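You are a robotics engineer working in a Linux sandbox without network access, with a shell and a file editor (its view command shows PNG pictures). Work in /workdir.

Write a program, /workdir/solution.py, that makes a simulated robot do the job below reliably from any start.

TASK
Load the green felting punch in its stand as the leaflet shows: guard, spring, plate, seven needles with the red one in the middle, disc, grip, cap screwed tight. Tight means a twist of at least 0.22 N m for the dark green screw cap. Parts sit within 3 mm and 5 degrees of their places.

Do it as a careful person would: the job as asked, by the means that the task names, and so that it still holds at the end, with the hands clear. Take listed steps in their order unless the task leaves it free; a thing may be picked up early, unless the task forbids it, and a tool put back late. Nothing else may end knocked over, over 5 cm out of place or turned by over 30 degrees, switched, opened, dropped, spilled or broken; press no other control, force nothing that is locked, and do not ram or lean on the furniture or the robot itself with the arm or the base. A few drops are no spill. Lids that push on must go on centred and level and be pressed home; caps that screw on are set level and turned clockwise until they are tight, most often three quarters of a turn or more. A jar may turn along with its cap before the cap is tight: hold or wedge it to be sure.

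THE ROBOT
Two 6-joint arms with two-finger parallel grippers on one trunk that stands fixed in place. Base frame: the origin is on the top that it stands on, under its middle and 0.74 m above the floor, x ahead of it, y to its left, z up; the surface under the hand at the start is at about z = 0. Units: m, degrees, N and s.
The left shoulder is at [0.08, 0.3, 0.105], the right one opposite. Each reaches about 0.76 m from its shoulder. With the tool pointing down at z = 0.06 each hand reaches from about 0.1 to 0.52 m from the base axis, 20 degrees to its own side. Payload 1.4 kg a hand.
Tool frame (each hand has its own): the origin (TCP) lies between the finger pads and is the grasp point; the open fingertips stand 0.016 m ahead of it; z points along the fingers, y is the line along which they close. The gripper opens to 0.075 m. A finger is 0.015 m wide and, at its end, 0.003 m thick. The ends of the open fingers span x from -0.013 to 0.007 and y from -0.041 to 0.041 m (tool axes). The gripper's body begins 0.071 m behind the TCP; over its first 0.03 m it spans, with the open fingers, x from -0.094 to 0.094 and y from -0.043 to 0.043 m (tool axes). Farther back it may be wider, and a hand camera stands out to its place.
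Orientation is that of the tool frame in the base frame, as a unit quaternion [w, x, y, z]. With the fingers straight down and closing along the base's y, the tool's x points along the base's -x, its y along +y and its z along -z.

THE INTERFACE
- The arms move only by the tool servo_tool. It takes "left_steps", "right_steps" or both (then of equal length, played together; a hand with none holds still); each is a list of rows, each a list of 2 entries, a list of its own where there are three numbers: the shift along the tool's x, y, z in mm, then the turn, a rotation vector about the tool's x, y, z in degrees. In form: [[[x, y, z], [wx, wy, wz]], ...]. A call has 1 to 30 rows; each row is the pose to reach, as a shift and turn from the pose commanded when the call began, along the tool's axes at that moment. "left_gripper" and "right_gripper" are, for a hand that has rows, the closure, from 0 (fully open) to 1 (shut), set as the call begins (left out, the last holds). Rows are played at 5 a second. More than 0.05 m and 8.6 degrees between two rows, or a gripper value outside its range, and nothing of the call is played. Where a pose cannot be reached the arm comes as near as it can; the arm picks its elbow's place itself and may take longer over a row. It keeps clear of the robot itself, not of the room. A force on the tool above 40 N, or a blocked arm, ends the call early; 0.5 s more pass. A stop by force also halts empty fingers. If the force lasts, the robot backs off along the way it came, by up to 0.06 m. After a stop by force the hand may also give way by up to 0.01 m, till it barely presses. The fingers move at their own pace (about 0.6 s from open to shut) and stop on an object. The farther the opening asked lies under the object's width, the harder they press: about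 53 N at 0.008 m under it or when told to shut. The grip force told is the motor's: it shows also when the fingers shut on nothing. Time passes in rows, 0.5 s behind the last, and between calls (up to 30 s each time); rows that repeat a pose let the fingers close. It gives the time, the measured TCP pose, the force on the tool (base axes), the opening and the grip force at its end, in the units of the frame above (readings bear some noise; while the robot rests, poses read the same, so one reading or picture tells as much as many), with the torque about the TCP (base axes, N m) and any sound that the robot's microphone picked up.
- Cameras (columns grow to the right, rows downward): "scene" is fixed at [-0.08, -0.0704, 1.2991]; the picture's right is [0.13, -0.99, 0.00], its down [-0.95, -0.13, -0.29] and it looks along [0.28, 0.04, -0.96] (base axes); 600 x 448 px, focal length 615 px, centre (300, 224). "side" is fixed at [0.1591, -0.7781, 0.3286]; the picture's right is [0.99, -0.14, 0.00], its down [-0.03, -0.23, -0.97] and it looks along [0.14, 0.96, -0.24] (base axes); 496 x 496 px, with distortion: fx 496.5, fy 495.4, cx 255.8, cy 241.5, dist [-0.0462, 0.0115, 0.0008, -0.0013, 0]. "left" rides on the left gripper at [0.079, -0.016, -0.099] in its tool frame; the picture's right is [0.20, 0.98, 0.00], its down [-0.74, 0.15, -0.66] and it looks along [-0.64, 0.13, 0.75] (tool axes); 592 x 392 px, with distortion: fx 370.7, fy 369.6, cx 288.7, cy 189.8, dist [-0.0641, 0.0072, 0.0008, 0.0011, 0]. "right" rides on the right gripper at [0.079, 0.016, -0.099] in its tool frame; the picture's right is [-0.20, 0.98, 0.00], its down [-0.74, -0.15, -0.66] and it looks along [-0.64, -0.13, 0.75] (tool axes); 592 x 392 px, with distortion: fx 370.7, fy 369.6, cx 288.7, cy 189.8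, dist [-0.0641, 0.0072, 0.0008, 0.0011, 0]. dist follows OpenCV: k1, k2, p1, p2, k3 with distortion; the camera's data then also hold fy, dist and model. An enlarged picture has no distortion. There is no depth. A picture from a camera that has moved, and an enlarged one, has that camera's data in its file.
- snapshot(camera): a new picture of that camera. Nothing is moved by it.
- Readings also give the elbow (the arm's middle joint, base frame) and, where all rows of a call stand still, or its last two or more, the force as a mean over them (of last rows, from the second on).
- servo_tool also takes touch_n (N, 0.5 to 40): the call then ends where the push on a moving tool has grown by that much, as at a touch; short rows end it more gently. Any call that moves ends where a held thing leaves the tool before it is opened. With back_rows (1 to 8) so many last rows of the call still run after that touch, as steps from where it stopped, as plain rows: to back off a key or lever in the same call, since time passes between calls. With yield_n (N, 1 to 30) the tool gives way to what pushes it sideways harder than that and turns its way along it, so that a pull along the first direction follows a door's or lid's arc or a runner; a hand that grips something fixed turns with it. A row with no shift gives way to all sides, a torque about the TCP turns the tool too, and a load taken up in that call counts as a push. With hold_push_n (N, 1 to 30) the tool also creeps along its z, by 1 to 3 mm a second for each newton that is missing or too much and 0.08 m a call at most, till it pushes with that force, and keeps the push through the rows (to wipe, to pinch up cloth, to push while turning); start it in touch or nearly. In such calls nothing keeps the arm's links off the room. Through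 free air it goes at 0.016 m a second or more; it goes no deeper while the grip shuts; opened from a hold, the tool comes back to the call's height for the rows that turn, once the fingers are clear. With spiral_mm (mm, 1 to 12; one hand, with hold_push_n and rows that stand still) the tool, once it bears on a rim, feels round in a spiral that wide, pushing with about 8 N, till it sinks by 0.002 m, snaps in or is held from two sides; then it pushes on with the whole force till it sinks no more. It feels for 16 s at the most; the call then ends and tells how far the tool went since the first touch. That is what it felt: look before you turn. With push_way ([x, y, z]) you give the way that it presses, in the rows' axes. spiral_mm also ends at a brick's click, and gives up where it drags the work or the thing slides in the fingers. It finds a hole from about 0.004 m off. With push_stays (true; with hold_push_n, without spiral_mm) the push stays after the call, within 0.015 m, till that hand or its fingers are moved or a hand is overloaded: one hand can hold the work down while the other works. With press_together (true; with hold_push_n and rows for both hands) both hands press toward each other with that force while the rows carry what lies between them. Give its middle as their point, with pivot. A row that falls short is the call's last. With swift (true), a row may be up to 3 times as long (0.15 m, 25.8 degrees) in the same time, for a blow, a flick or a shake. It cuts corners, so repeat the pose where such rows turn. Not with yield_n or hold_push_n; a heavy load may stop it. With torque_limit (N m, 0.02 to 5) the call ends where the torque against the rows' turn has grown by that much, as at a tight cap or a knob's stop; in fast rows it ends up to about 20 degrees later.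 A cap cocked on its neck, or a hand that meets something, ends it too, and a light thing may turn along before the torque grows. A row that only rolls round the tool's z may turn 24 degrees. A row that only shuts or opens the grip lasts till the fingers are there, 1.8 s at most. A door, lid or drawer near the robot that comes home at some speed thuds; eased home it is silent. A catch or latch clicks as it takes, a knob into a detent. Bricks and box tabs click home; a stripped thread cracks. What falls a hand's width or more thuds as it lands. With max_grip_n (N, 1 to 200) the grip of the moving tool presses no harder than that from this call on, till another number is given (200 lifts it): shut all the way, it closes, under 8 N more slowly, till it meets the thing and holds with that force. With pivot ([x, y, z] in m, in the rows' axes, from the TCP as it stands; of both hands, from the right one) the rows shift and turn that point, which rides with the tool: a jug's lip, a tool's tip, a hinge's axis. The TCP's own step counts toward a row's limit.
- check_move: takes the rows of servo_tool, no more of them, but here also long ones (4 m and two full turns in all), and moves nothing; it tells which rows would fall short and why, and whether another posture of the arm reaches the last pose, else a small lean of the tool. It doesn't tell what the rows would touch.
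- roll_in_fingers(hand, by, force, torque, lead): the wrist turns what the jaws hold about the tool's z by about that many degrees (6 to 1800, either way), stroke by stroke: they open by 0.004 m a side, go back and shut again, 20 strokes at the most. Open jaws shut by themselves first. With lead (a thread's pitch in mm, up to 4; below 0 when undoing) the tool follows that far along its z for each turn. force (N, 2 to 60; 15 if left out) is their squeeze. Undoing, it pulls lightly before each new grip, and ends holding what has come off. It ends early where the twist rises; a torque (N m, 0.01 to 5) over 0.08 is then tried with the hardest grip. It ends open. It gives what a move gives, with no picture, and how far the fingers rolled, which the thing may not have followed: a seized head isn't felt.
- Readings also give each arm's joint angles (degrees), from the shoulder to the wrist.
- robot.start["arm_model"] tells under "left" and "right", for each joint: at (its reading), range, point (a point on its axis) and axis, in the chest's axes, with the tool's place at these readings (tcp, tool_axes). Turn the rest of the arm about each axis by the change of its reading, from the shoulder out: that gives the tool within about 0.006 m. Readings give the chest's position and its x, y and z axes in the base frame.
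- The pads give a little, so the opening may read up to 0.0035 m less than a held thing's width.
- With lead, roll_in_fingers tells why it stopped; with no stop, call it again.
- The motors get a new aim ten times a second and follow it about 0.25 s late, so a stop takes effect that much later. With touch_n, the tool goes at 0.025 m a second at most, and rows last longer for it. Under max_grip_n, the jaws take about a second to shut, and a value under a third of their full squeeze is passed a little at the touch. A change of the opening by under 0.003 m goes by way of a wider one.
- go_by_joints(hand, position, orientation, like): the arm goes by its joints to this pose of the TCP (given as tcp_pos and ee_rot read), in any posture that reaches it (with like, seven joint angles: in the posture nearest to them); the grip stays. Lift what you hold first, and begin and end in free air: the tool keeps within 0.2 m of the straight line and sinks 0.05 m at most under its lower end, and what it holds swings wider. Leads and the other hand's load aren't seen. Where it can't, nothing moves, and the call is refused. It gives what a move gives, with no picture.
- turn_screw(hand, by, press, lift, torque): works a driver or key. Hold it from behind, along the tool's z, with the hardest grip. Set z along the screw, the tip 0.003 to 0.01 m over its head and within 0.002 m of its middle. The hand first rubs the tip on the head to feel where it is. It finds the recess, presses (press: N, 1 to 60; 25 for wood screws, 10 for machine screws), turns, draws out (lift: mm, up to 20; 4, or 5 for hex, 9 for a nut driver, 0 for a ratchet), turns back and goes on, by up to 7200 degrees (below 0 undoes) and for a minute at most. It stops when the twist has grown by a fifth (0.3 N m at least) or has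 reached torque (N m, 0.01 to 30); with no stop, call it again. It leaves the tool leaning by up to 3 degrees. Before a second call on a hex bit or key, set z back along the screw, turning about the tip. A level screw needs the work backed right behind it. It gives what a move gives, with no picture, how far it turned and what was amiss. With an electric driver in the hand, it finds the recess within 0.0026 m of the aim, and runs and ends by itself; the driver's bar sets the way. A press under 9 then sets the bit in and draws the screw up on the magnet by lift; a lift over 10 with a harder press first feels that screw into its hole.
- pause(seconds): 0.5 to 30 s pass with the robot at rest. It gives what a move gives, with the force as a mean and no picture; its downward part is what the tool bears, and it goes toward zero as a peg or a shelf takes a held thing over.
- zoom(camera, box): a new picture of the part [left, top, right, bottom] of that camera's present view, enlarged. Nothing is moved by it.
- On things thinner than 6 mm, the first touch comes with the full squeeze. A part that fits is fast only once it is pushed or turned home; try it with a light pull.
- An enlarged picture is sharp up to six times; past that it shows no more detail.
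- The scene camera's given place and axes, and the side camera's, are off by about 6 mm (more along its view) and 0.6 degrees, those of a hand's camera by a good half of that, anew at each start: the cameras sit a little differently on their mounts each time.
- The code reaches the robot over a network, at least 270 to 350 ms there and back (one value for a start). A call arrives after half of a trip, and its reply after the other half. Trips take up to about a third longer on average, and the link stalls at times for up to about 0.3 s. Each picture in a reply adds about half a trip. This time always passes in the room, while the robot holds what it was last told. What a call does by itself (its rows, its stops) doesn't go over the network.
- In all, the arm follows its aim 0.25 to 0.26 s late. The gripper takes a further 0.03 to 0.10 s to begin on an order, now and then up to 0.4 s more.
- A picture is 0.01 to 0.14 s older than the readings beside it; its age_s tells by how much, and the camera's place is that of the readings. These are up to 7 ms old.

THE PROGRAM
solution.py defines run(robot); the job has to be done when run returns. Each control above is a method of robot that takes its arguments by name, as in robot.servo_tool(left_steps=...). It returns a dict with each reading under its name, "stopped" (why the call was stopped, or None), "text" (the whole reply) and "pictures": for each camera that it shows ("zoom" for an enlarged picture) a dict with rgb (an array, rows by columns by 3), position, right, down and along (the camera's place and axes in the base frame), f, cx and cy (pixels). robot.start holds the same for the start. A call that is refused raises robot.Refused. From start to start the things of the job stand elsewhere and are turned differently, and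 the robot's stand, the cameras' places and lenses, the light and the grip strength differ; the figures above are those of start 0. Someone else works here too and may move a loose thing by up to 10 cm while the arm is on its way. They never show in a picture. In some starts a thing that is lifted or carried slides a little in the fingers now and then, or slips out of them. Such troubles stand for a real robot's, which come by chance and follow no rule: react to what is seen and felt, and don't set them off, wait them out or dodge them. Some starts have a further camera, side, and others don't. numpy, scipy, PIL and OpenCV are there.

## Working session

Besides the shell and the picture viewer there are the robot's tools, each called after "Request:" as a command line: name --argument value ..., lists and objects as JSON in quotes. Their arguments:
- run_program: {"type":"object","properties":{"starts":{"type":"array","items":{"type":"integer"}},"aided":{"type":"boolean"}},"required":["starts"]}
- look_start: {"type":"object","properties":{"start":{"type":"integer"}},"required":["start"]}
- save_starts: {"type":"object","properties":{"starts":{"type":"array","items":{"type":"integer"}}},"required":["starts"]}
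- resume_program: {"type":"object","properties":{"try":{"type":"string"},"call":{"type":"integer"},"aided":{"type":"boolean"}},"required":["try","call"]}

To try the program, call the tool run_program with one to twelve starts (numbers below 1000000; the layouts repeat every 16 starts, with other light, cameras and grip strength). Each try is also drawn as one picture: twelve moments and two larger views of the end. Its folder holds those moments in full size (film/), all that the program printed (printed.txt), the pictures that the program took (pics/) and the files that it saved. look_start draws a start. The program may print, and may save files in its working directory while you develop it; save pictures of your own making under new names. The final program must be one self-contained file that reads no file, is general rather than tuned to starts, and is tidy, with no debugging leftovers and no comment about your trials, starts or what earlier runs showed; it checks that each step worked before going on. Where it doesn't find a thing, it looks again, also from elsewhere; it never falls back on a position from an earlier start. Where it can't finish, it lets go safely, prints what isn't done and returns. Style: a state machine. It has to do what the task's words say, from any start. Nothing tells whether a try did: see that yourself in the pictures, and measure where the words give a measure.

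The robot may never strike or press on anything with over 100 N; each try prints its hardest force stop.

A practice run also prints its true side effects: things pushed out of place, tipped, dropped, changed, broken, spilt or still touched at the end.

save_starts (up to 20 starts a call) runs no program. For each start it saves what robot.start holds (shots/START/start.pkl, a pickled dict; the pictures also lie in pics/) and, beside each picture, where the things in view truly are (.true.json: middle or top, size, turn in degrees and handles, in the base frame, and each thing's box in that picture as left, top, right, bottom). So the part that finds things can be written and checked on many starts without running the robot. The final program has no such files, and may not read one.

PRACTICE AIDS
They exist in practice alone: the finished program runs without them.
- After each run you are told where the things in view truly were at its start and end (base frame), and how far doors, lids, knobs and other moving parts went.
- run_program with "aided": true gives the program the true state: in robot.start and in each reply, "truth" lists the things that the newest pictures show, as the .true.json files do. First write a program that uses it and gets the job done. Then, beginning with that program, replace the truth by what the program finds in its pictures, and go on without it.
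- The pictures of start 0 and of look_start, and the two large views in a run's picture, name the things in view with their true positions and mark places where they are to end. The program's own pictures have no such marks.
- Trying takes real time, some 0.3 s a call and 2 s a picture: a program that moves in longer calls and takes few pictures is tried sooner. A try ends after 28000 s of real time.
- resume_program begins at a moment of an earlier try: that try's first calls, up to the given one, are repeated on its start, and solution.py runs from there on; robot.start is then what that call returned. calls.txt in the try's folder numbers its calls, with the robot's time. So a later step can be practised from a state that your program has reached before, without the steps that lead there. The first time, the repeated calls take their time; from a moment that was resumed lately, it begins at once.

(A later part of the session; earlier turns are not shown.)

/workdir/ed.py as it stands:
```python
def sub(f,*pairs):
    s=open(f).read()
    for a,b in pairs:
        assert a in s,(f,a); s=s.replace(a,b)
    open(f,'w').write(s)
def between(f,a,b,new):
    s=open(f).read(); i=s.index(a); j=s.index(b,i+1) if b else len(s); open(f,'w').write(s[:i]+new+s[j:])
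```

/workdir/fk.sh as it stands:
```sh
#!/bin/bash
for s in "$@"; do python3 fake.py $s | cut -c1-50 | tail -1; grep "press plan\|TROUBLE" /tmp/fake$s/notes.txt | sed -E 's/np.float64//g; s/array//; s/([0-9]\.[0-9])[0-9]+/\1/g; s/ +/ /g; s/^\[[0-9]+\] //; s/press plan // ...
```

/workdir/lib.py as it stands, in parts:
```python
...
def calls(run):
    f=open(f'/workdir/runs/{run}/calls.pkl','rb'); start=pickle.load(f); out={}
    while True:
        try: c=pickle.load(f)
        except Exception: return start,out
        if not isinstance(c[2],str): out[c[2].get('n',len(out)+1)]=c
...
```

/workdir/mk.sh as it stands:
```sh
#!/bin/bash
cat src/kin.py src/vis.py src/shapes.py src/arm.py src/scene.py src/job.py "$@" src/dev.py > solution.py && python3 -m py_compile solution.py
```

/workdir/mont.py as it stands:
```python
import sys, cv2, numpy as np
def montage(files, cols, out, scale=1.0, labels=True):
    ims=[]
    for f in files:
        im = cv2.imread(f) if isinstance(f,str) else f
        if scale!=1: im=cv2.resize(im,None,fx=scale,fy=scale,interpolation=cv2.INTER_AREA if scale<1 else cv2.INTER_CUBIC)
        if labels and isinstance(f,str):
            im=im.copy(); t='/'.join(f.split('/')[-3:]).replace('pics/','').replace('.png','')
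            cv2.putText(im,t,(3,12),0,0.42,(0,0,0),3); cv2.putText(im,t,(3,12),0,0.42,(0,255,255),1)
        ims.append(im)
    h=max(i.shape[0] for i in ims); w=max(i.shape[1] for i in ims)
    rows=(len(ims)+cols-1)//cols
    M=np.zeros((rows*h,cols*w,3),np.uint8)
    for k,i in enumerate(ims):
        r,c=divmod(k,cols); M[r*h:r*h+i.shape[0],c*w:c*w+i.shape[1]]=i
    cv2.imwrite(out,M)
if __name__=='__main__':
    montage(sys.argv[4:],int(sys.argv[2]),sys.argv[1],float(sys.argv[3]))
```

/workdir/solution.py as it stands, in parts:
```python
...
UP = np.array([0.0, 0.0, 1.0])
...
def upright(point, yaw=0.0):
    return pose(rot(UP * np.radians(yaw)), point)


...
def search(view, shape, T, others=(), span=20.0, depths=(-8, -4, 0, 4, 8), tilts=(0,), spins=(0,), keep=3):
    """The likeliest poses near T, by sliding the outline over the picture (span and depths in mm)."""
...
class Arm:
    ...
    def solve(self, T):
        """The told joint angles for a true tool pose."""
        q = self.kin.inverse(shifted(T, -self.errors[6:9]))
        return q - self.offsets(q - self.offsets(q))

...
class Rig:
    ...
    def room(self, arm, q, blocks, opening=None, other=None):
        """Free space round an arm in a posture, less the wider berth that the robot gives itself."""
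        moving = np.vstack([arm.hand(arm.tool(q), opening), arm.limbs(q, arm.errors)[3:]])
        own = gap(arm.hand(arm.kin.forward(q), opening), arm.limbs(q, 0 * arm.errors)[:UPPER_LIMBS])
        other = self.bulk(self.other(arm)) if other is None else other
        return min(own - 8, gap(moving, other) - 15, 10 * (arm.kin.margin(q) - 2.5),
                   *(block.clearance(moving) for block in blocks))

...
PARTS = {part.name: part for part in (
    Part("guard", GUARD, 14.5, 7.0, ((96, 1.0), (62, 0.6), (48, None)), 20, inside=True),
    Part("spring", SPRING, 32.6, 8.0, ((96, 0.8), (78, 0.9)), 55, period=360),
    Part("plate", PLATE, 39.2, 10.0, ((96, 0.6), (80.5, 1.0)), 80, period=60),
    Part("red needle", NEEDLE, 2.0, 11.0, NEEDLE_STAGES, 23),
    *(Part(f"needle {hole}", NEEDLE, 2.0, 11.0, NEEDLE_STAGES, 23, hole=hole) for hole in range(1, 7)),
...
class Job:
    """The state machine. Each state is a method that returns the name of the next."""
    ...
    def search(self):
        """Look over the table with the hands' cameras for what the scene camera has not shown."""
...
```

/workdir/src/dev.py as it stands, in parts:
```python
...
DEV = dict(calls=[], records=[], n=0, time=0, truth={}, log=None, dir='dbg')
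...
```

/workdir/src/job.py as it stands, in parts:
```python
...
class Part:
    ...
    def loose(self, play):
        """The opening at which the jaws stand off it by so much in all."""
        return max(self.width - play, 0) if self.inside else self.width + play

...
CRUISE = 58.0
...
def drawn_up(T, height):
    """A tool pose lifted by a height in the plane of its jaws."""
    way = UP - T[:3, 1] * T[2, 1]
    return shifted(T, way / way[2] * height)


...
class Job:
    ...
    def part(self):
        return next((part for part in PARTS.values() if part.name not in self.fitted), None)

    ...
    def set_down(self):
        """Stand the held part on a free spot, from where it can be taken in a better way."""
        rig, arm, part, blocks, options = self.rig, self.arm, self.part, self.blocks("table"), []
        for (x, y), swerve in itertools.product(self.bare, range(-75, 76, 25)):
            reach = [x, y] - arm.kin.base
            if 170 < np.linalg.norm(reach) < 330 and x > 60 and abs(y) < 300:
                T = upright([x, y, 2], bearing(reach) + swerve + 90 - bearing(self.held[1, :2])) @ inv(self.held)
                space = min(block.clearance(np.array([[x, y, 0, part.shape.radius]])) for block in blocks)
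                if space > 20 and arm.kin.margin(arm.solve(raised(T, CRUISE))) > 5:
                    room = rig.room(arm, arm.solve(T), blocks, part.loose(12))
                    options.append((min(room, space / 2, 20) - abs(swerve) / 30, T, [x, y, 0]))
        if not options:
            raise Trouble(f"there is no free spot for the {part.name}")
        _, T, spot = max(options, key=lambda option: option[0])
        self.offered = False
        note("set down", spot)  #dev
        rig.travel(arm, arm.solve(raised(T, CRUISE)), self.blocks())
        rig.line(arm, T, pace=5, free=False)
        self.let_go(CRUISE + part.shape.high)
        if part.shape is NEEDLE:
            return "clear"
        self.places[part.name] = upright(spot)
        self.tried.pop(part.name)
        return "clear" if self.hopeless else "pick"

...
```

View /workdir/runs/058_start202/film.png

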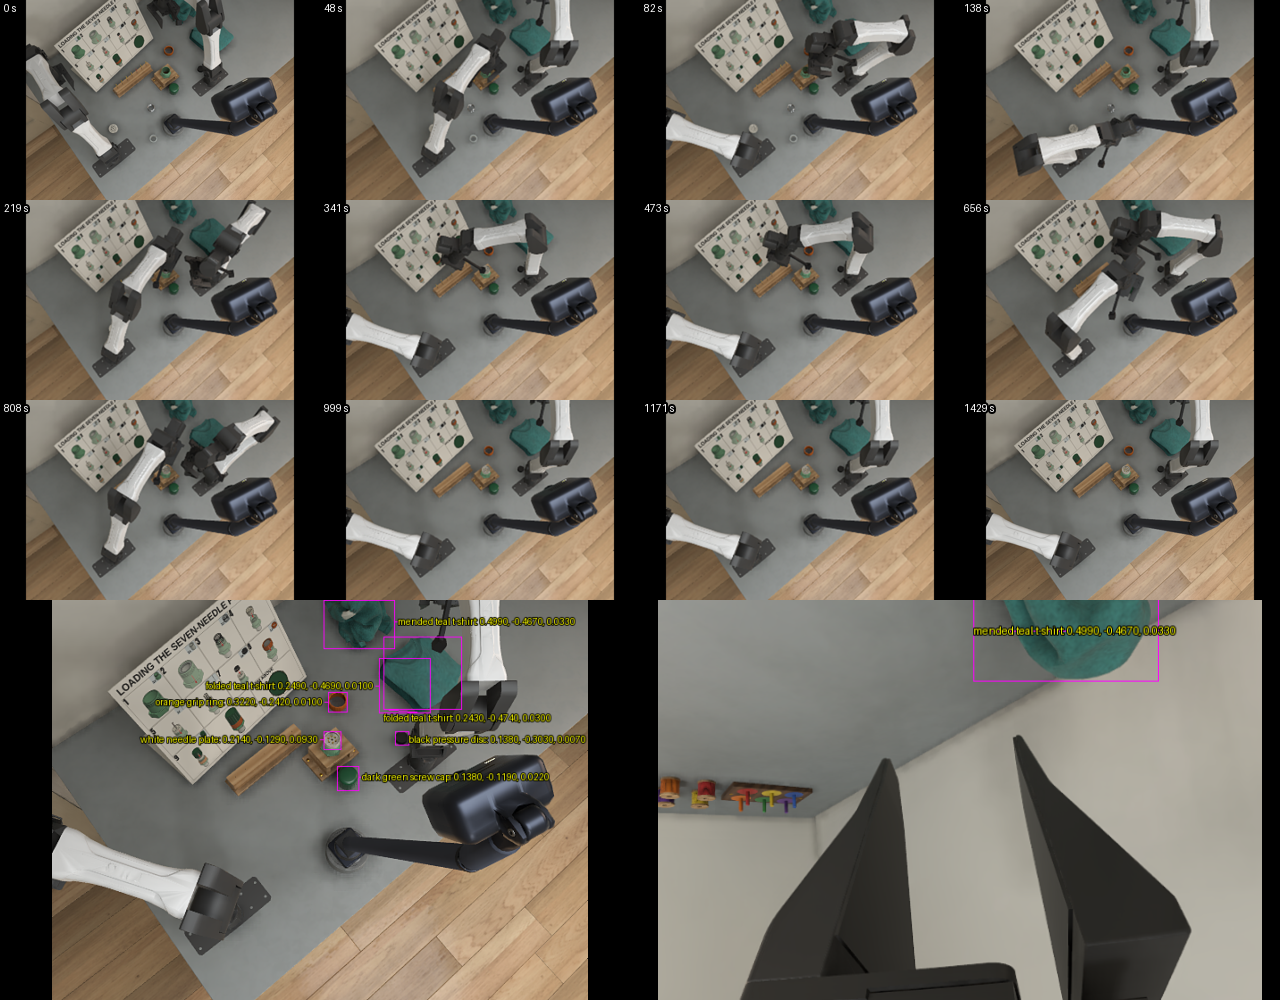

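```bash
cd /workdir && cat > exp/disc10.py <<'EOF'

_choose0=Job.choose
def _choose(self):
    if not self.fitted:
        self.fitted.update({n:upright(UP*PARTS[n].seat) for n in list(PARTS)[:10]})
    return _choose0(self)
Job.choose=_choose
STOP=lambda job: job.state=='carry' or DEV['n']>230
EOF
./mk.sh && cat exp/disc10.py >> solution.py; awk '{print $4}' runs/058_start202/calls.txt | sed -n '690,1103p' | uniq -c | awk '{printf "%s%s ",$1,substr($2,1,1)}'
```

```text
1s 6c 1s 5c 1s 6c 1s 5c 1s 1c 1s 1g 1c 1s 1g 8z 1c 1s 1g 1s 2c 2s 1g 2c 2s 1g 1s 4c 1s 1g 1s 1c 1s 1g 1c 1s 1g 8z 1s 6c 1s 5c 1s 6c 1s 5c 1s 6c 1s 5c 1s 6c 1s 6c 1s 1g 1s 2c 2s 1g 2c 2s 1g 1s 4c 1s 1g 1s 1c 1s 1g 1c 1s 1g 8z 1s 6c 1s 5c 1s 6c 1s 5c 1s 6c 1s 5c 1s 5c 1s 2c 2s 2c 2s 1g 1s 4c 1s 1g 14c 1s 1g 1s 2c 2s 2c 2s 1g 1s 6c 1s 5c 1s 1c 1s 1g 1c 1s 1g 8z 1s 6c 1s 5c 1s 6c 1s 5c 1s 6c 1s 5c 1s 4c 1s 1g 1s 1c 1s 1g 8z 1s 6c 1s 5c 1s 6c 1s 5c 1s 6c 1s 5c 1s 6c 1s 1g 1s 2c 2s 1g 2c 2s 1g 1s 4c 1s 1g 1s 1c 1s 1g 1c 1s 1g 
```

Request:
run_program --starts '[202,122,138]' --aided true

```text
start 202: the program ran to its end; ended at 397 s after 333 calls; force stops 0; side effects: none; picture: runs/059_start202/film.png
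truly, at the start (base frame, m): clear guard tube middle [0.01, 0.112, 0.018], turned -144.0 degrees; guard spring middle [0.134, 0.027, 0.012], turned -120.0 degrees; white needle plate middle [0.165, 0.226, 0.013], turned 70.0 degrees; red topped needle middle [0.311, -0.026, 0.047], turned 3.0 degrees; yellow topped needle middle [0.313, -0.056, 0.047], turned 3.0 degrees; yellow topped needle middle [0.314, -0.086, 0.047], turned 3.0 degrees; yellow topped needle middle [0.305, 0.094, 0.047], turned 3.0 degrees; yellow topped needle middle [0.306, 0.064, 0.047], turned 3.0 degrees; yellow topped needle middle [0.308, 0.034, 0.047], turned 3.0 degrees; yellow topped needle middle [0.309, 0.004, 0.047], turned 3.0 degrees; black pressure disc middle [0.138, -0.303, 0.007], turned 100.0 degrees; orange grip ring middle [0.322, -0.242, 0.01], turned -22.0 degrees; dark green screw cap middle [0.138, -0.119, 0.022], turned 116.0 degrees; mended teal t-shirt middle [0.499, -0.467, 0.033], its own corners (two of the hem, then the upper outer ends) [[0.401, -0.493, 0.002], [0.492, -0.505, 0.002], [0.572, -0.534, 0.003], [0.458, -0.398, 0.003]], the middle of its top edge [0.601, -0.433, 0.009], 22% lying open; green punch barrel middle [0.215, -0.13, 0.07], turned -90.0 degrees; folded teal t-shirt middle [0.243, -0.474, 0.03], turned -89.0 degrees
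truly, at the end (base frame, m): clear guard tube middle [0.01, 0.112, 0.018], turned -144.0 degrees; guard spring middle [0.134, 0.027, 0.012], turned -120.0 degrees; white needle plate middle [0.165, 0.226, 0.013], turned 70.0 degrees; red topped needle middle [0.311, -0.026, 0.047], turned 3.0 degrees; yellow topped needle middle [0.313, -0.056, 0.047], turned 3.0 degrees; yellow topped needle middle [0.314, -0.086, 0.047], turned 3.0 degrees; yellow topped needle middle [0.305, 0.094, 0.047], turned 3.0 degrees; yellow topped needle middle [0.306, 0.064, 0.047], turned 3.0 degrees; yellow topped needle middle [0.308, 0.034, 0.047], turned 3.0 degrees; yellow topped needle middle [0.309, 0.004, 0.047], turned 3.0 degrees; black pressure disc middle [0.138, -0.303, 0.007], turned 100.0 degrees; orange grip ring middle [0.322, -0.242, 0.01], turned -22.0 degrees; dark green screw cap middle [0.138, -0.119, 0.022], turned 116.0 degrees; green punch barrel middle [0.215, -0.13, 0.07], turned -90.0 degrees; folded teal t-shirt middle [0.243, -0.474, 0.03], turned -89.0 degrees; folded teal t-shirt middle [0.249, -0.469, 0.01], turned -91.0 degrees
Trouble in pick: the right arm was stopped: out of reach
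Trouble in pick: no hand can take the disc
Trouble in pick: no hand can take the disc
Not done: disc, grip, cap, tightening the cap

start 122: the program ran to its end; ended at 165 s after 101 calls; force stops 0; side effects: gp pad is still touched; picture: runs/059_start122/film.png
truly, at the start (base frame, m): clear guard tube middle [0.01, 0.112, 0.018], turned -144.0 degrees; guard spring middle [0.134, 0.027, 0.012], turned -120.0 degrees; white needle plate middle [0.165, 0.226, 0.013], turned 70.0 degrees; black pressure disc middle [0.138, -0.303, 0.007], turned 100.0 degrees; orange grip ring middle [0.322, -0.242, 0.01], turned -22.0 degrees; dark green screw cap middle [0.138, -0.119, 0.022], turned 116.0 degrees; mended teal t-shirt middle [0.499, -0.467, 0.033], its own corners (two of the hem, then the upper outer ends) [[0.401, -0.493, 0.002], [0.492, -0.505, 0.002], [0.572, -0.534, 0.003], [0.458, -0.398, 0.003]], the middle of its top edge [0.601, -0.433, 0.009], 22% lying open; green punch barrel middle [0.215, -0.13, 0.07], turned -90.0 degrees; folded teal t-shirt middle [0.243, -0.474, 0.03], turned -89.0 degrees; folded teal t-shirt middle [0.249, -0.469, 0.01], turned -91.0 degrees; punch leaflet middle [0.498, -0.008, 0.133], turned -81.0 degrees; beech needle rack middle [0.307, 0.004, 0.023], turned -87.0 degrees; light switch rocker middle [0.686, 0.25, 0.453], turned to 7.0 degrees (shut -7.0, open 7.0)
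truly, at the end (base frame, m): clear guard tube middle [0.01, 0.112, 0.018], turned -144.0 degrees; guard spring middle [0.134, 0.027, 0.012], turned -120.0 degrees; white needle plate middle [0.165, 0.226, 0.013], turned 70.0 degrees; red topped needle middle [0.311, -0.026, 0.047], turned 3.0 degrees; yellow topped needle middle [0.313, -0.056, 0.047], turned 3.0 degrees; yellow topped needle middle [0.314, -0.086, 0.047], turned 3.0 degrees; yellow topped needle middle [0.305, 0.094, 0.047], turned 3.0 degrees; yellow topped needle middle [0.306, 0.064, 0.047], turned 3.0 degrees; yellow topped needle middle [0.308, 0.034, 0.047], turned 3.0 degrees; black pressure disc middle [0.228, -0.016, 0.063], turned -120.0 degrees; orange grip ring middle [0.322, -0.242, 0.01], turned -22.0 degrees; dark green screw cap middle [0.138, -0.119, 0.022], turned 116.0 degrees; beech needle rack middle [0.307, 0.004, 0.023], turned -87.0 degrees; green punch barrel middle [0.215, -0.13, 0.07], turned -90.0 degrees; punch leaflet middle [0.498, -0.008, 0.133], turned -81.0 degrees
truly, parts that move: light switch rocker turns from -7 (shut) to 7 (open) degrees: 7 at the start, 7 to 7 on the way, 7 at the end
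Not done: disc, grip, cap, tightening the cap

start 138: the program ran to its end; ended at 226 s after 158 calls; force stops 0; side effects: gp pad is still touched; picture: runs/059_start138/film.png
truly, at the start (base frame, m): clear guard tube middle [0.01, 0.112, 0.018], turned -144.0 degrees; guard spring middle [0.134, 0.027, 0.012], turned -120.0 degrees; white needle plate middle [0.165, 0.226, 0.013], turned 70.0 degrees; black pressure disc middle [0.138, -0.303, 0.007], turned 100.0 degrees; orange grip ring middle [0.322, -0.242, 0.01], turned -22.0 degrees; dark green screw cap middle [0.138, -0.119, 0.022], turned 116.0 degrees; mended teal t-shirt middle [0.499, -0.467, 0.033], its own corners (two of the hem, then the upper outer ends) [[0.401, -0.493, 0.002], [0.492, -0.505, 0.002], [0.572, -0.534, 0.003], [0.458, -0.398, 0.003]], the middle of its top edge [0.601, -0.433, 0.009], 22% lying open; green punch barrel middle [0.215, -0.13, 0.07], turned -90.0 degrees; folded teal t-shirt middle [0.243, -0.474, 0.03], turned -89.0 degrees; folded teal t-shirt middle [0.249, -0.469, 0.01], turned -91.0 degrees; punch leaflet middle [0.498, -0.008, 0.133], turned -81.0 degrees; beech needle rack middle [0.307, 0.004, 0.023], turned -87.0 degrees; light switch rocker middle [0.686, 0.25, 0.453], turned to 7.0 degrees (shut -7.0, open 7.0)
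truly, at the end (base frame, m): clear guard tube middle [0.01, 0.112, 0.018], turned -144.0 degrees; guard spring middle [0.134, 0.027, 0.012], turned -120.0 degrees; white needle plate middle [0.165, 0.226, 0.013], turned 70.0 degrees; black pressure disc middle [0.246, -0.283, 0.063], turned 152.0 degrees; orange grip ring middle [0.322, -0.242, 0.01], turned -22.0 degrees; dark green screw cap middle [0.138, -0.119, 0.022], turned 116.0 degrees; green punch barrel middle [0.215, -0.13, 0.07], turned -90.0 degrees; folded teal t-shirt middle [0.243, -0.474, 0.03], turned -89.0 degrees; folded teal t-shirt middle [0.249, -0.469, 0.01], turned -91.0 degrees; beech needle rack middle [0.307, 0.004, 0.023], turned -87.0 degrees; mended teal t-shirt middle [0.499, -0.467, 0.033], its own corners (two of the hem, then the upper outer ends) [[0.401, -0.493, 0.002], [0.492, -0.505, 0.002], [0.572, -0.534, 0.003], [0.458, -0.398, 0.003]], the middle of its top edge [0.601, -0.433, 0.009], 22% lying open; punch leaflet middle [0.498, -0.008, 0.133], turned -81.0 degrees
truly, parts that move: light switch rocker turns from -7 (shut) to 7 (open) degrees: 7 at the start, 7 to 7 on the way, 7 at the end
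Trouble in pick: the right arm was stopped: out of reach
Not done: disc, grip, cap, tightening the cap
```

```bash
cd /workdir && cp old/final_a.py solution.py; for s in 202 122 138; do echo "== $s"; grep "errors right\|grasp plan\|TROUBLE\|STOP\|seen disc\|found.*disc\|standing" runs/059_start$s/notes.txt | sed -E 's/ +/ /g; s/.*(disc 0\.[0-9]+ [-0-9,]+).*/\1/; s/right hand out of reach, approached as far as the arm can//' | cut -c1-150 | head -36; done; cat > an_202.py <<'EOF'
from lib import *
import re
s,C=calls('059_start202')
for n in sorted(C):
    c=C[n]
    if 55<n<135 and c[0]=='check_move':
        t=c[2]['text']; m=re.search(r'short: row ([\d, ]+).*?short by ([\d.]+) m and ([\d.]+)',t)
        print(n,list(c[1])[0][0],len(list(c[1].values())[0]),m.groups() if m else 'ok',end=' | ')
EOF
python3 an_202.py
```

```text
== 202
[22] standing [ 226.1 -134.77 -6.33] -0.0 0.7
[23] standing [319.43 -1.29 -4.92] 2.72 0.86
disc 0.76 148,-304
[68] errors right [ -0.38 0.63 -1.7 -3.68 -0.98 2.43 -12.55 -7.03 -4.41 -0.25] [0.7 0.81 0.8 0.2 0.18 0.11]
[71] grasp plan disc 23.77 right (-30, -15, -12)
[84] grasp plan disc 24.15 right (-30, -5, -12)
[88] STOP [": row 11 (row 11: the arm would meet the robot's body; short by 0.004 m and 1.0 degrees)"]
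[89] TROUBLE pick the right arm was stopped: out of reach
[104] standing [319.47 -1.29 -4.91] 2.74 0.87
disc 0.77 148,-304
[104] grasp plan disc 25.61 left (30, -40, -12)
[113] grasp plan disc 26.62 right (-30, -15, -6)
[130] grasp plan disc 26.68 right (60, -20, 6)
[148] grasp plan disc 28.61 left (30, -40, -12)
[157] grasp plan disc 26.77 right (-30, -15, -12)
[174] grasp plan disc 26.95 right (50, -10, 12)
[187] grasp plan disc 27.15 right (-30, -5, -12)
[200] grasp plan disc 29.62 right (-30, -15, -6)
[206] TROUBLE pick no hand can take the disc
[221] standing [319.49 -1.31 -5. ] 2.72 0.86
disc 0.77 148,-304
[221] grasp plan disc 29.68 right (60, -20, 6)
[239] grasp plan disc 31.61 left (30, -40, -12)
[248] grasp plan disc 29.77 right (-30, -15, -12)
[265] grasp plan disc 29.95 right (50, -10, 12)
[278] grasp plan disc 30.15 right (-30, -5, -12)
[291] grasp plan disc 32.62 right (-30, -15, -6)
[304] grasp plan disc 32.68 right (60, -20, 6)
[320] grasp plan disc 34.61 left (30, -40, -12)
[329] TROUBLE pick no hand can take the disc
== 122
[22] standing [ 209.16 -133.43 -7.3 ] -0.07 0.83
[23] standing [301.95 0.03 -10.11] 2.88 0.83
disc 0.32 312,-245
[68] errors right [ -0.18 0.39 -1.22 -4.01 -1.06 2.57 -28.31 -7.28 -2.73 -0.1 ] [0.57 0.51 0.67 0.13 0.1 0.12]
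[71] grasp plan disc 22.65 right (-30, -15, -12)
[77] seen disc [-2.95 -3.28 -0.59] 0.75 0.73
[89] grasp plan disc 0.34 right (50, 20, 0)
[95] seen disc [0.84 3.59 0.75] 0.81 0.87
== 138
[22] standing [ 205.98 -125.29 8.93] 0.26 0.82
[23] standing [297.89 8.27 5.12] 3.2 0.88
disc 0.68 131,-302
[68] errors right [ -0.54 0.41 -1.76 -3.65 -1.4 1.8 -27.82 -1.14 -4.92 -0.24] [0.49 0.49 0.61 0.15 0.16 0.16]
[71] grasp plan disc 25.5 right (-30, -5, -12)
[75] STOP [": row 11 (row 11: the arm would meet the robot's body; short by 0.004 m and 1.0 degrees)"]
[76] TROUBLE pick the right arm was stopped: out of reach
[91] standing [297.92 8.27 5.02] 3.2 0.87
disc 0.66 132,-301
[91] grasp plan disc 26.23 left (30, -40, -12)
[100] grasp plan disc 27.24 right (-30, -15, -6)
[117] grasp plan disc 27.42 right (-30, -5, -12)
[125] grasp plan disc 28.74 right (-20, -15, -12)
[134] seen disc [-1.17 0.51 -0.44] 0.99 0.82
[146] grasp plan disc 1.7 right (-10, 15, 0)
[152] seen disc [ 2.81 0.33 -1.25] 0.63 0.89
57 r 11 ok | 61 r 15 ok | 65 r 5 ok | 69 r 22 ok | 73 r 10 ('10 ', '0.004', '1.0') | 74 r 12 ('12 ', '0.004', '1.0') | 75 r 12 ('9, 10, 11, 12 ', '0.004', '1.0') | 76 r 14 ('14 ', '0.005', '1.0') | 77 r 14 ('11, 12, 13, 14 ', '0.004', '1.0') | 78 l 2 ok | 80 r 10 ('10 ', '0.004', '1.0') | 81 r 12 ('12 ', '0.004', '1.0') | 82 r 12 ('9, 10, 11, 12 ', '0.004', '1.0') | 83 r 14 ('14 ', '0.005', '1.0') | 84 r 14 ('11, 12, 13, 14 ', '0.004', '1.0') | 86 r 9 ('9 ', '0.004', '1.0') | 87 r 11 ok | 91 l 2 ok | 94 r 9 ok | 105 r 2 ok | 109 l 16 ('15, 16 ', '0.023', '2.0') | 110 l 16 ok | 113 l 16 ('1, 2, 3, 4, 5, 6, 7, 8, 10 ', '0.023', '1.0') | 114 l 16 ok | 119 r 9 ('9 ', '0.008', '2.0') | 120 r 11 ('11 ', '0.007', '1.0') | 121 r 12 ('9, 10, 11, 12 ', '0.008', '1.0') | 122 r 14 ('14 ', '0.008',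 '2.0') | 123 r 14 ('11, 12, 13, 14 ', '0.007', '1.0') | 124 l 2 ok | 126 r 9 ('9 ', '0.008', '2.0') | 127 r 11 ('11 ', '0.007', '1.0') | 128 r 12 ('9, 10, 11, 12 ', '0.008', '1.0') | 129 r 14 ('14 ', '0.008', '2.0') | 130 r 14 ('11, 12, 13, 14 ', '0.007', '1.0') | 132 r 19 ok | 
```

```bash
cd /workdir && cp -r src old/src_final_a && python3 - <<'EOF'
from ed import *
sub('src/job.py',
('''    """A tool pose lifted by a height in the plane of its jaws."""
    way = UP - T[:3, 1] * T[2, 1]
''','''    """A tool pose lifted by a height in the plane of its jaws; fingers that lean backward go out along their length."""
    way = T[:3, 2] if T[2, 0] > 0 else UP - T[:3, 1] * T[2, 1]
'''),
('''                    room = rig.room(arm, arm.solve(T), blocks, part.loose(12))
''','''                    room = min(rig.room(arm, arm.solve(drawn_up(T, lift)), blocks, part.loose(12))
                               for lift in (0, CRUISE + part.bite))
'''))
EOF
sed -i "s/>230/>170/" exp/disc10.py; ./mk.sh && cat exp/disc10.py >> solution.py
```

```text
(no output)
```

Request:
run_program --starts '[202,138,154,170,186,42]' --aided true

```text
start 202: the program ran to its end; ended at 181 s after 110 calls; force stops 0; side effects: gp pad is still touched; picture: runs/060_start202/film.png
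truly, at the start (base frame, m): clear guard tube middle [0.01, 0.112, 0.018], turned -144.0 degrees; guard spring middle [0.134, 0.027, 0.012], turned -120.0 degrees; white needle plate middle [0.165, 0.226, 0.013], turned 70.0 degrees; red topped needle middle [0.311, -0.026, 0.047], turned 3.0 degrees; yellow topped needle middle [0.313, -0.056, 0.047], turned 3.0 degrees; yellow topped needle middle [0.314, -0.086, 0.047], turned 3.0 degrees; yellow topped needle middle [0.305, 0.094, 0.047], turned 3.0 degrees; yellow topped needle middle [0.306, 0.064, 0.047], turned 3.0 degrees; yellow topped needle middle [0.308, 0.034, 0.047], turned 3.0 degrees; yellow topped needle middle [0.309, 0.004, 0.047], turned 3.0 degrees; black pressure disc middle [0.138, -0.303, 0.007], turned 100.0 degrees; orange grip ring middle [0.322, -0.242, 0.01], turned -22.0 degrees; dark green screw cap middle [0.138, -0.119, 0.022], turned 116.0 degrees; mended teal t-shirt middle [0.499, -0.467, 0.033], its own corners (two of the hem, then the upper outer ends) [[0.401, -0.493, 0.002], [0.492, -0.505, 0.002], [0.572, -0.534, 0.003], [0.458, -0.398, 0.003]], the middle of its top edge [0.601, -0.433, 0.009], 22% lying open; green punch barrel middle [0.215, -0.13, 0.07], turned -90.0 degrees; folded teal t-shirt middle [0.243, -0.474, 0.03], turned -89.0 degrees
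truly, at the end (base frame, m): clear guard tube middle [0.01, 0.112, 0.018], turned -144.0 degrees; guard spring middle [0.134, 0.027, 0.012], turned -120.0 degrees; white needle plate middle [0.165, 0.226, 0.013], turned 70.0 degrees; red topped needle middle [0.311, -0.026, 0.047], turned 3.0 degrees; yellow topped needle middle [0.313, -0.056, 0.047], turned 3.0 degrees; yellow topped needle middle [0.314, -0.086, 0.047], turned 3.0 degrees; yellow topped needle middle [0.305, 0.094, 0.047], turned 3.0 degrees; yellow topped needle middle [0.306, 0.064, 0.047], turned 3.0 degrees; yellow topped needle middle [0.308, 0.034, 0.047], turned 3.0 degrees; yellow topped needle middle [0.309, 0.004, 0.047], turned 3.0 degrees; black pressure disc middle [0.194, -0.325, 0.065], turned 96.0 degrees; orange grip ring middle [0.322, -0.242, 0.01], turned -22.0 degrees; dark green screw cap middle [0.138, -0.119, 0.022], turned 116.0 degrees; folded teal t-shirt middle [0.243, -0.474, 0.03], turned -89.0 degrees; folded teal t-shirt middle [0.249, -0.469, 0.01], turned -91.0 degrees; green punch barrel middle [0.215, -0.13, 0.07], turned -90.0 degrees
Trouble in pick: the jaws have not got hold of the disc
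Not done: disc, grip, cap, tightening the cap

start 138: the program ran to its end; ended at 170 s after 111 calls; force stops 0; side effects: gp pad is still touched; picture: runs/060_start138/film.png
truly, at the start (base frame, m): clear guard tube middle [0.01, 0.112, 0.018], turned -144.0 degrees; guard spring middle [0.134, 0.027, 0.012], turned -120.0 degrees; white needle plate middle [0.165, 0.226, 0.013], turned 70.0 degrees; black pressure disc middle [0.138, -0.303, 0.007], turned 100.0 degrees; orange grip ring middle [0.322, -0.242, 0.01], turned -22.0 degrees; dark green screw cap middle [0.138, -0.119, 0.022], turned 116.0 degrees; mended teal t-shirt middle [0.499, -0.467, 0.033], its own corners (two of the hem, then the upper outer ends) [[0.401, -0.493, 0.002], [0.492, -0.505, 0.002], [0.572, -0.534, 0.003], [0.458, -0.398, 0.003]], the middle of its top edge [0.601, -0.433, 0.009], 22% lying open; green punch barrel middle [0.215, -0.13, 0.07], turned -90.0 degrees; folded teal t-shirt middle [0.243, -0.474, 0.03], turned -89.0 degrees; folded teal t-shirt middle [0.249, -0.469, 0.01], turned -91.0 degrees; punch leaflet middle [0.498, -0.008, 0.133], turned -81.0 degrees; beech needle rack middle [0.307, 0.004, 0.023], turned -87.0 degrees; light switch rocker middle [0.686, 0.25, 0.453], turned to 7.0 degrees (shut -7.0, open 7.0)
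truly, at the end (base frame, m): clear guard tube middle [0.01, 0.112, 0.018], turned -144.0 degrees; guard spring middle [0.134, 0.027, 0.012], turned -120.0 degrees; white needle plate middle [0.165, 0.226, 0.013], turned 70.0 degrees; black pressure disc middle [0.247, -0.285, 0.064], turned 163.0 degrees; orange grip ring middle [0.322, -0.242, 0.01], turned -22.0 degrees; dark green screw cap middle [0.138, -0.119, 0.022], turned 116.0 degrees; green punch barrel middle [0.215, -0.13, 0.07], turned -90.0 degrees; folded teal t-shirt middle [0.243, -0.474, 0.03], turned -89.0 degrees; folded teal t-shirt middle [0.249, -0.469, 0.01], turned -91.0 degrees; beech needle rack middle [0.307, 0.004, 0.023], turned -87.0 degrees; mended teal t-shirt middle [0.499, -0.467, 0.033], its own corners (two of the hem, then the upper outer ends) [[0.401, -0.493, 0.002], [0.492, -0.505, 0.002], [0.572, -0.534, 0.003], [0.458, -0.398, 0.003]], the middle of its top edge [0.601, -0.433, 0.009], 22% lying open; punch leaflet middle [0.498, -0.008, 0.133], turned -81.0 degrees
truly, parts that move: light switch rocker turns from -7 (shut) to 7 (open) degrees: 7 at the start, 7 to 7 on the way, 7 at the end
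Not done: disc, grip, cap, tightening the cap

start 154: the program ran to its end; ended at 185 s after 114 calls; force stops 0; side effects: gp pad is still touched; picture: runs/060_start154/film.png
truly, at the start (base frame, m): clear guard tube middle [0.01, 0.112, 0.018], turned -144.0 degrees; guard spring middle [0.134, 0.027, 0.012], turned -120.0 degrees; white needle plate middle [0.165, 0.226, 0.013], turned 70.0 degrees; black pressure disc middle [0.138, -0.303, 0.007], turned 100.0 degrees; orange grip ring middle [0.322, -0.242, 0.01], turned -22.0 degrees; dark green screw cap middle [0.138, -0.119, 0.022], turned 116.0 degrees; mended teal t-shirt middle [0.499, -0.467, 0.033], its own corners (two of the hem, then the upper outer ends) [[0.401, -0.493, 0.002], [0.492, -0.505, 0.002], [0.572, -0.534, 0.003], [0.458, -0.398, 0.003]], the middle of its top edge [0.601, -0.433, 0.009], 22% lying open; green punch barrel middle [0.215, -0.13, 0.07], turned -90.0 degrees; folded teal t-shirt middle [0.243, -0.474, 0.03], turned -89.0 degrees; folded teal t-shirt middle [0.249, -0.469, 0.01], turned -91.0 degrees; punch leaflet middle [0.498, -0.008, 0.133], turned -81.0 degrees; beech needle rack middle [0.307, 0.004, 0.023], turned -87.0 degrees
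truly, at the end (base frame, m): clear guard tube middle [0.01, 0.112, 0.018], turned -144.0 degrees; guard spring middle [0.134, 0.027, 0.012], turned -120.0 degrees; white needle plate middle [0.165, 0.226, 0.013], turned 70.0 degrees; red topped needle middle [0.311, -0.026, 0.047], turned 3.0 degrees; yellow topped needle middle [0.313, -0.056, 0.047], turned 3.0 degrees; yellow topped needle middle [0.314, -0.086, 0.047], turned 3.0 degrees; yellow topped needle middle [0.305, 0.094, 0.047], turned 3.0 degrees; yellow topped needle middle [0.306, 0.064, 0.047], turned 3.0 degrees; yellow topped needle middle [0.308, 0.034, 0.047], turned 3.0 degrees; yellow topped needle middle [0.309, 0.004, 0.047], turned 3.0 degrees; black pressure disc middle [0.23, -0.283, 0.064], turned 133.0 degrees; orange grip ring middle [0.322, -0.242, 0.01], turned -22.0 degrees; dark green screw cap middle [0.138, -0.119, 0.022], turned 116.0 degrees; green punch barrel middle [0.215, -0.13, 0.07], turned -90.0 degrees; folded teal t-shirt middle [0.243, -0.474, 0.03], turned -89.0 degrees; folded teal t-shirt middle [0.249, -0.469, 0.01], turned -91.0 degrees
Not done: disc, grip, cap, tightening the cap

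start 170: the program ran to its end; ended at 318 s after 188 calls; force stops 0; side effects: none; picture: runs/060_start170/film.png
truly, at the start (base frame, m): clear guard tube middle [0.01, 0.112, 0.018], turned -144.0 degrees; guard spring middle [0.134, 0.027, 0.012], turned -120.0 degrees; white needle plate middle [0.165, 0.226, 0.013], turned 70.0 degrees; black pressure disc middle [0.138, -0.303, 0.007], turned 100.0 degrees; orange grip ring middle [0.322, -0.242, 0.01], turned -22.0 degrees; dark green screw cap middle [0.138, -0.119, 0.022], turned 116.0 degrees; mended teal t-shirt middle [0.499, -0.467, 0.033], its own corners (two of the hem, then the upper outer ends) [[0.401, -0.493, 0.002], [0.492, -0.505, 0.002], [0.572, -0.534, 0.003], [0.458, -0.398, 0.003]], the middle of its top edge [0.601, -0.433, 0.009], 22% lying open; green punch barrel middle [0.215, -0.13, 0.07], turned -90.0 degrees; folded teal t-shirt middle [0.243, -0.474, 0.03], turned -89.0 degrees; folded teal t-shirt middle [0.249, -0.469, 0.01], turned -91.0 degrees; punch leaflet middle [0.498, -0.008, 0.133], turned -81.0 degrees; beech needle rack middle [0.307, 0.004, 0.023], turned -87.0 degrees; light switch rocker middle [0.686, 0.25, 0.453], turned to 7.0 degrees (shut -7.0, open 7.0)
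truly, at the end (base frame, m): clear guard tube middle [0.01, 0.112, 0.018], turned -144.0 degrees; guard spring middle [0.134, 0.027, 0.012], turned -120.0 degrees; white needle plate middle [0.165, 0.226, 0.013], turned 70.0 degrees; yellow topped needle middle [0.305, 0.094, 0.047], turned 3.0 degrees; yellow topped needle middle [0.306, 0.064, 0.047], turned 3.0 degrees; black pressure disc middle [0.138, -0.303, 0.007], turned 100.0 degrees; orange grip ring middle [0.322, -0.242, 0.01], turned -22.0 degrees; dark green screw cap middle [0.138, -0.119, 0.022], turned 116.0 degrees; folded teal t-shirt middle [0.243, -0.474, 0.03], turned -89.0 degrees; beech needle rack middle [0.307, 0.004, 0.023], turned -87.0 degrees; folded teal t-shirt middle [0.249, -0.469, 0.01], turned -91.0 degrees; green punch barrel middle [0.215, -0.13, 0.07], turned -90.0 degrees; mended teal t-shirt middle [0.499, -0.467, 0.033], its own corners (two of the hem, then the upper outer ends) [[0.401, -0.493, 0.002], [0.492, -0.505, 0.002], [0.572, -0.534, 0.003], [0.458, -0.398, 0.003]], the middle of its top edge [0.601, -0.433, 0.009], 22% lying open; punch leaflet middle [0.498, -0.008, 0.133], turned -81.0 degrees
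truly, parts that move: light switch rocker turns from -7 (shut) to 7 (open) degrees: 7 at the start, 7 to 7 on the way, 7 at the end
Trouble in pick: the disc is not where it was
Not done: disc, grip, cap, tightening the cap

start 186: the program ran to its end; ended at 179 s after 103 calls; force stops 0; side effects: gp pad is still touched; picture: runs/060_start186/film.png
truly, at the start (base frame, m): clear guard tube middle [0.01, 0.112, 0.018], turned -144.0 degrees; guard spring middle [0.134, 0.027, 0.012], turned -120.0 degrees; white needle plate middle [0.165, 0.226, 0.013], turned 70.0 degrees; black pressure disc middle [0.138, -0.303, 0.007], turned 100.0 degrees; orange grip ring middle [0.322, -0.242, 0.01], turned -22.0 degrees; dark green screw cap middle [0.138, -0.119, 0.022], turned 116.0 degrees; mended teal t-shirt middle [0.499, -0.467, 0.033], its own corners (two of the hem, then the upper outer ends) [[0.401, -0.493, 0.002], [0.492, -0.505, 0.002], [0.572, -0.534, 0.003], [0.458, -0.398, 0.003]], the middle of its top edge [0.601, -0.433, 0.009], 22% lying open; green punch barrel middle [0.215, -0.13, 0.07], turned -90.0 degrees; folded teal t-shirt middle [0.243, -0.474, 0.03], turned -89.0 degrees; folded teal t-shirt middle [0.249, -0.469, 0.01], turned -91.0 degrees; punch leaflet middle [0.498, -0.008, 0.133], turned -81.0 degrees; beech needle rack middle [0.307, 0.004, 0.023], turned -87.0 degrees; light switch rocker middle [0.686, 0.25, 0.453], turned to 7.0 degrees (shut -7.0, open 7.0)
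truly, at the end (base frame, m): clear guard tube middle [0.01, 0.112, 0.018], turned -144.0 degrees; guard spring middle [0.134, 0.027, 0.012], turned -120.0 degrees; white needle plate middle [0.165, 0.226, 0.013], turned 70.0 degrees; black pressure disc middle [0.189, -0.007, 0.064], turned -77.0 degrees; orange grip ring middle [0.322, -0.242, 0.01], turned -22.0 degrees; dark green screw cap middle [0.138, -0.119, 0.022], turned 116.0 degrees; green punch barrel middle [0.215, -0.13, 0.07], turned -90.0 degrees; beech needle rack middle [0.307, 0.004, 0.023], turned -87.0 degrees; folded teal t-shirt middle [0.243, -0.474, 0.03], turned -89.0 degrees; folded teal t-shirt middle [0.249, -0.469, 0.01], turned -91.0 degrees; punch leaflet middle [0.498, -0.008, 0.133], turned -81.0 degrees; mended teal t-shirt middle [0.499, -0.467, 0.033], its own corners (two of the hem, then the upper outer ends) [[0.401, -0.493, 0.002], [0.492, -0.505, 0.002], [0.572, -0.534, 0.003], [0.458, -0.398, 0.003]], the middle of its top edge [0.601, -0.433, 0.009], 22% lying open
truly, parts that move: light switch rocker turns from -7 (shut) to 7 (open) degrees: 7 at the start, 7 to 7 on the way, 7 at the end
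Not done: disc, grip, cap, tightening the cap

start 42: the program ran to its end; ended at 163 s after 97 calls; force stops 0; side effects: gp pad is still touched; picture: runs/060_start42/film.png
truly, at the start (base frame, m): clear guard tube middle [0.01, 0.112, 0.018], turned -144.0 degrees; guard spring middle [0.134, 0.027, 0.012], turned -120.0 degrees; white needle plate middle [0.165, 0.226, 0.013], turned 70.0 degrees; yellow topped needle middle [0.305, 0.094, 0.047], turned 3.0 degrees; black pressure disc middle [0.138, -0.303, 0.007], turned 100.0 degrees; orange grip ring middle [0.322, -0.242, 0.01], turned -22.0 degrees; dark green screw cap middle [0.138, -0.119, 0.022], turned 116.0 degrees; mended teal t-shirt middle [0.499, -0.467, 0.033], its own corners (two of the hem, then the upper outer ends) [[0.401, -0.493, 0.002], [0.492, -0.505, 0.002], [0.572, -0.534, 0.003], [0.458, -0.398, 0.003]], the middle of its top edge [0.601, -0.433, 0.009], 22% lying open; green punch barrel middle [0.215, -0.13, 0.07], turned -90.0 degrees; folded teal t-shirt middle [0.243, -0.474, 0.03], turned -89.0 degrees; folded teal t-shirt middle [0.249, -0.469, 0.01], turned -91.0 degrees; punch leaflet middle [0.498, -0.008, 0.133], turned -81.0 degrees; beech needle rack middle [0.307, 0.004, 0.023], turned -87.0 degrees
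truly, at the end (base frame, m): clear guard tube middle [0.01, 0.112, 0.018], turned -144.0 degrees; guard spring middle [0.134, 0.027, 0.012], turned -120.0 degrees; white needle plate middle [0.165, 0.226, 0.013], turned 70.0 degrees; yellow topped needle middle [0.305, 0.094, 0.047], turned 3.0 degrees; black pressure disc middle [0.244, -0.28, 0.064], turned 73.0 degrees; orange grip ring middle [0.322, -0.242, 0.01], turned -22.0 degrees; dark green screw cap middle [0.138, -0.119, 0.022], turned 116.0 degrees; green punch barrel middle [0.215, -0.13, 0.07], turned -90.0 degrees; folded teal t-shirt middle [0.243, -0.474, 0.03], turned -89.0 degrees; folded teal t-shirt middle [0.249, -0.469, 0.01], turned -91.0 degrees; beech needle rack middle [0.307, 0.004, 0.023], turned -87.0 degrees; mended teal t-shirt middle [0.499, -0.467, 0.033], its own corners (two of the hem, then the upper outer ends) [[0.401, -0.493, 0.002], [0.492, -0.505, 0.002], [0.572, -0.534, 0.003], [0.458, -0.398, 0.003]], the middle of its top edge [0.601, -0.433, 0.009], 22% lying open; punch leaflet middle [0.498, -0.008, 0.133], turned -81.0 degrees
Not done: disc, grip, cap, tightening the cap
```

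```bash
cd /workdir && cp old/final_a.py solution.py; for d in runs/060_start*; do echo "== $d"; grep "grasp plan\|TROUBLE\|STOP\|seen disc\|set down\|STATE carry\|SOUND\|CRASH" $d/notes.txt | sed -E 's/ +/ /g; s/right hand out of reach, approached as far as the arm can//' | cut -c1-110 | head -14; done
```

```text
== runs/060_start138
[71] grasp plan disc 18.39 right (-40, -20, -6)
[81] grasp plan disc 19.09 right (-30, -15, -12)
[90] seen disc [ 0.64 0.87 -0.79] 0.96 0.82
[95] set down [np.float64(240.0), np.float64(-280.0), 0]
[101] grasp plan disc 1.7 right (-10, 15, 0)
[107] seen disc [ 3.58 -1.72 -0.95] 0.65 0.89
[111] STATE carry disc t 170.2
== runs/060_start154
[71] grasp plan disc 17.91 right (-40, -15, -6)
[80] grasp plan disc 19.02 right (-30, -10, -12)
[89] seen disc [-3.27 -2.2 -1.06] 0.92 0.71
[96] set down [np.float64(240.0), np.float64(-280.0), 0]
[102] grasp plan disc 2.64 right (80, 20, 0)
[108] seen disc [ 1.7 0.43 -1.31] 1.11 0.85
[114] STATE carry disc t 185.3
== runs/060_start170
[119] grasp plan disc 0.1 left (30, 20, 0)
[125] seen disc [-8.91 25.74 8.4 ] 0.11 0.18
[125] TROUBLE pick the disc is not where it was
== runs/060_start186
[71] grasp plan disc 18.15 right (-40, -20, -6)
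[77] seen disc [-0.36 -2.12 -1.04] 0.69 0.79
[82] set down [np.float64(180.0), np.float64(0.0), 0]
[89] grasp plan disc 0.06 left (-70, 20, 0)
[99] seen disc [ 0.19 -3.34 0.09] 0.36 0.86
[103] STATE carry disc t 178.3
== runs/060_start202
[71] grasp plan disc 18.09 right (-40, -20, -6)
[77] seen disc [-0.68 -4.55 -0.32] 0.7 0.84
[81] TROUBLE pick the jaws have not got hold of the disc
[99] grasp plan disc 4.13 right (-90, 20, 0)
[105] seen disc [-0.91 -2.96 -1.13] 0.69 0.94
[110] STATE carry disc t 180.7
== runs/060_start42
[71] grasp plan disc 17.93 right (-40, -20, -6)
[77] seen disc [-0.28 0.27 0.09] 0.61 0.9
[81] set down [np.float64(240.0), np.float64(-280.0), 0]
[87] grasp plan disc 1.72 right (-10, 15, 0)
[93] seen disc [-0.3 -0.35 -1.27] 0.5 0.89
[97] STATE carry disc t 162.8
```

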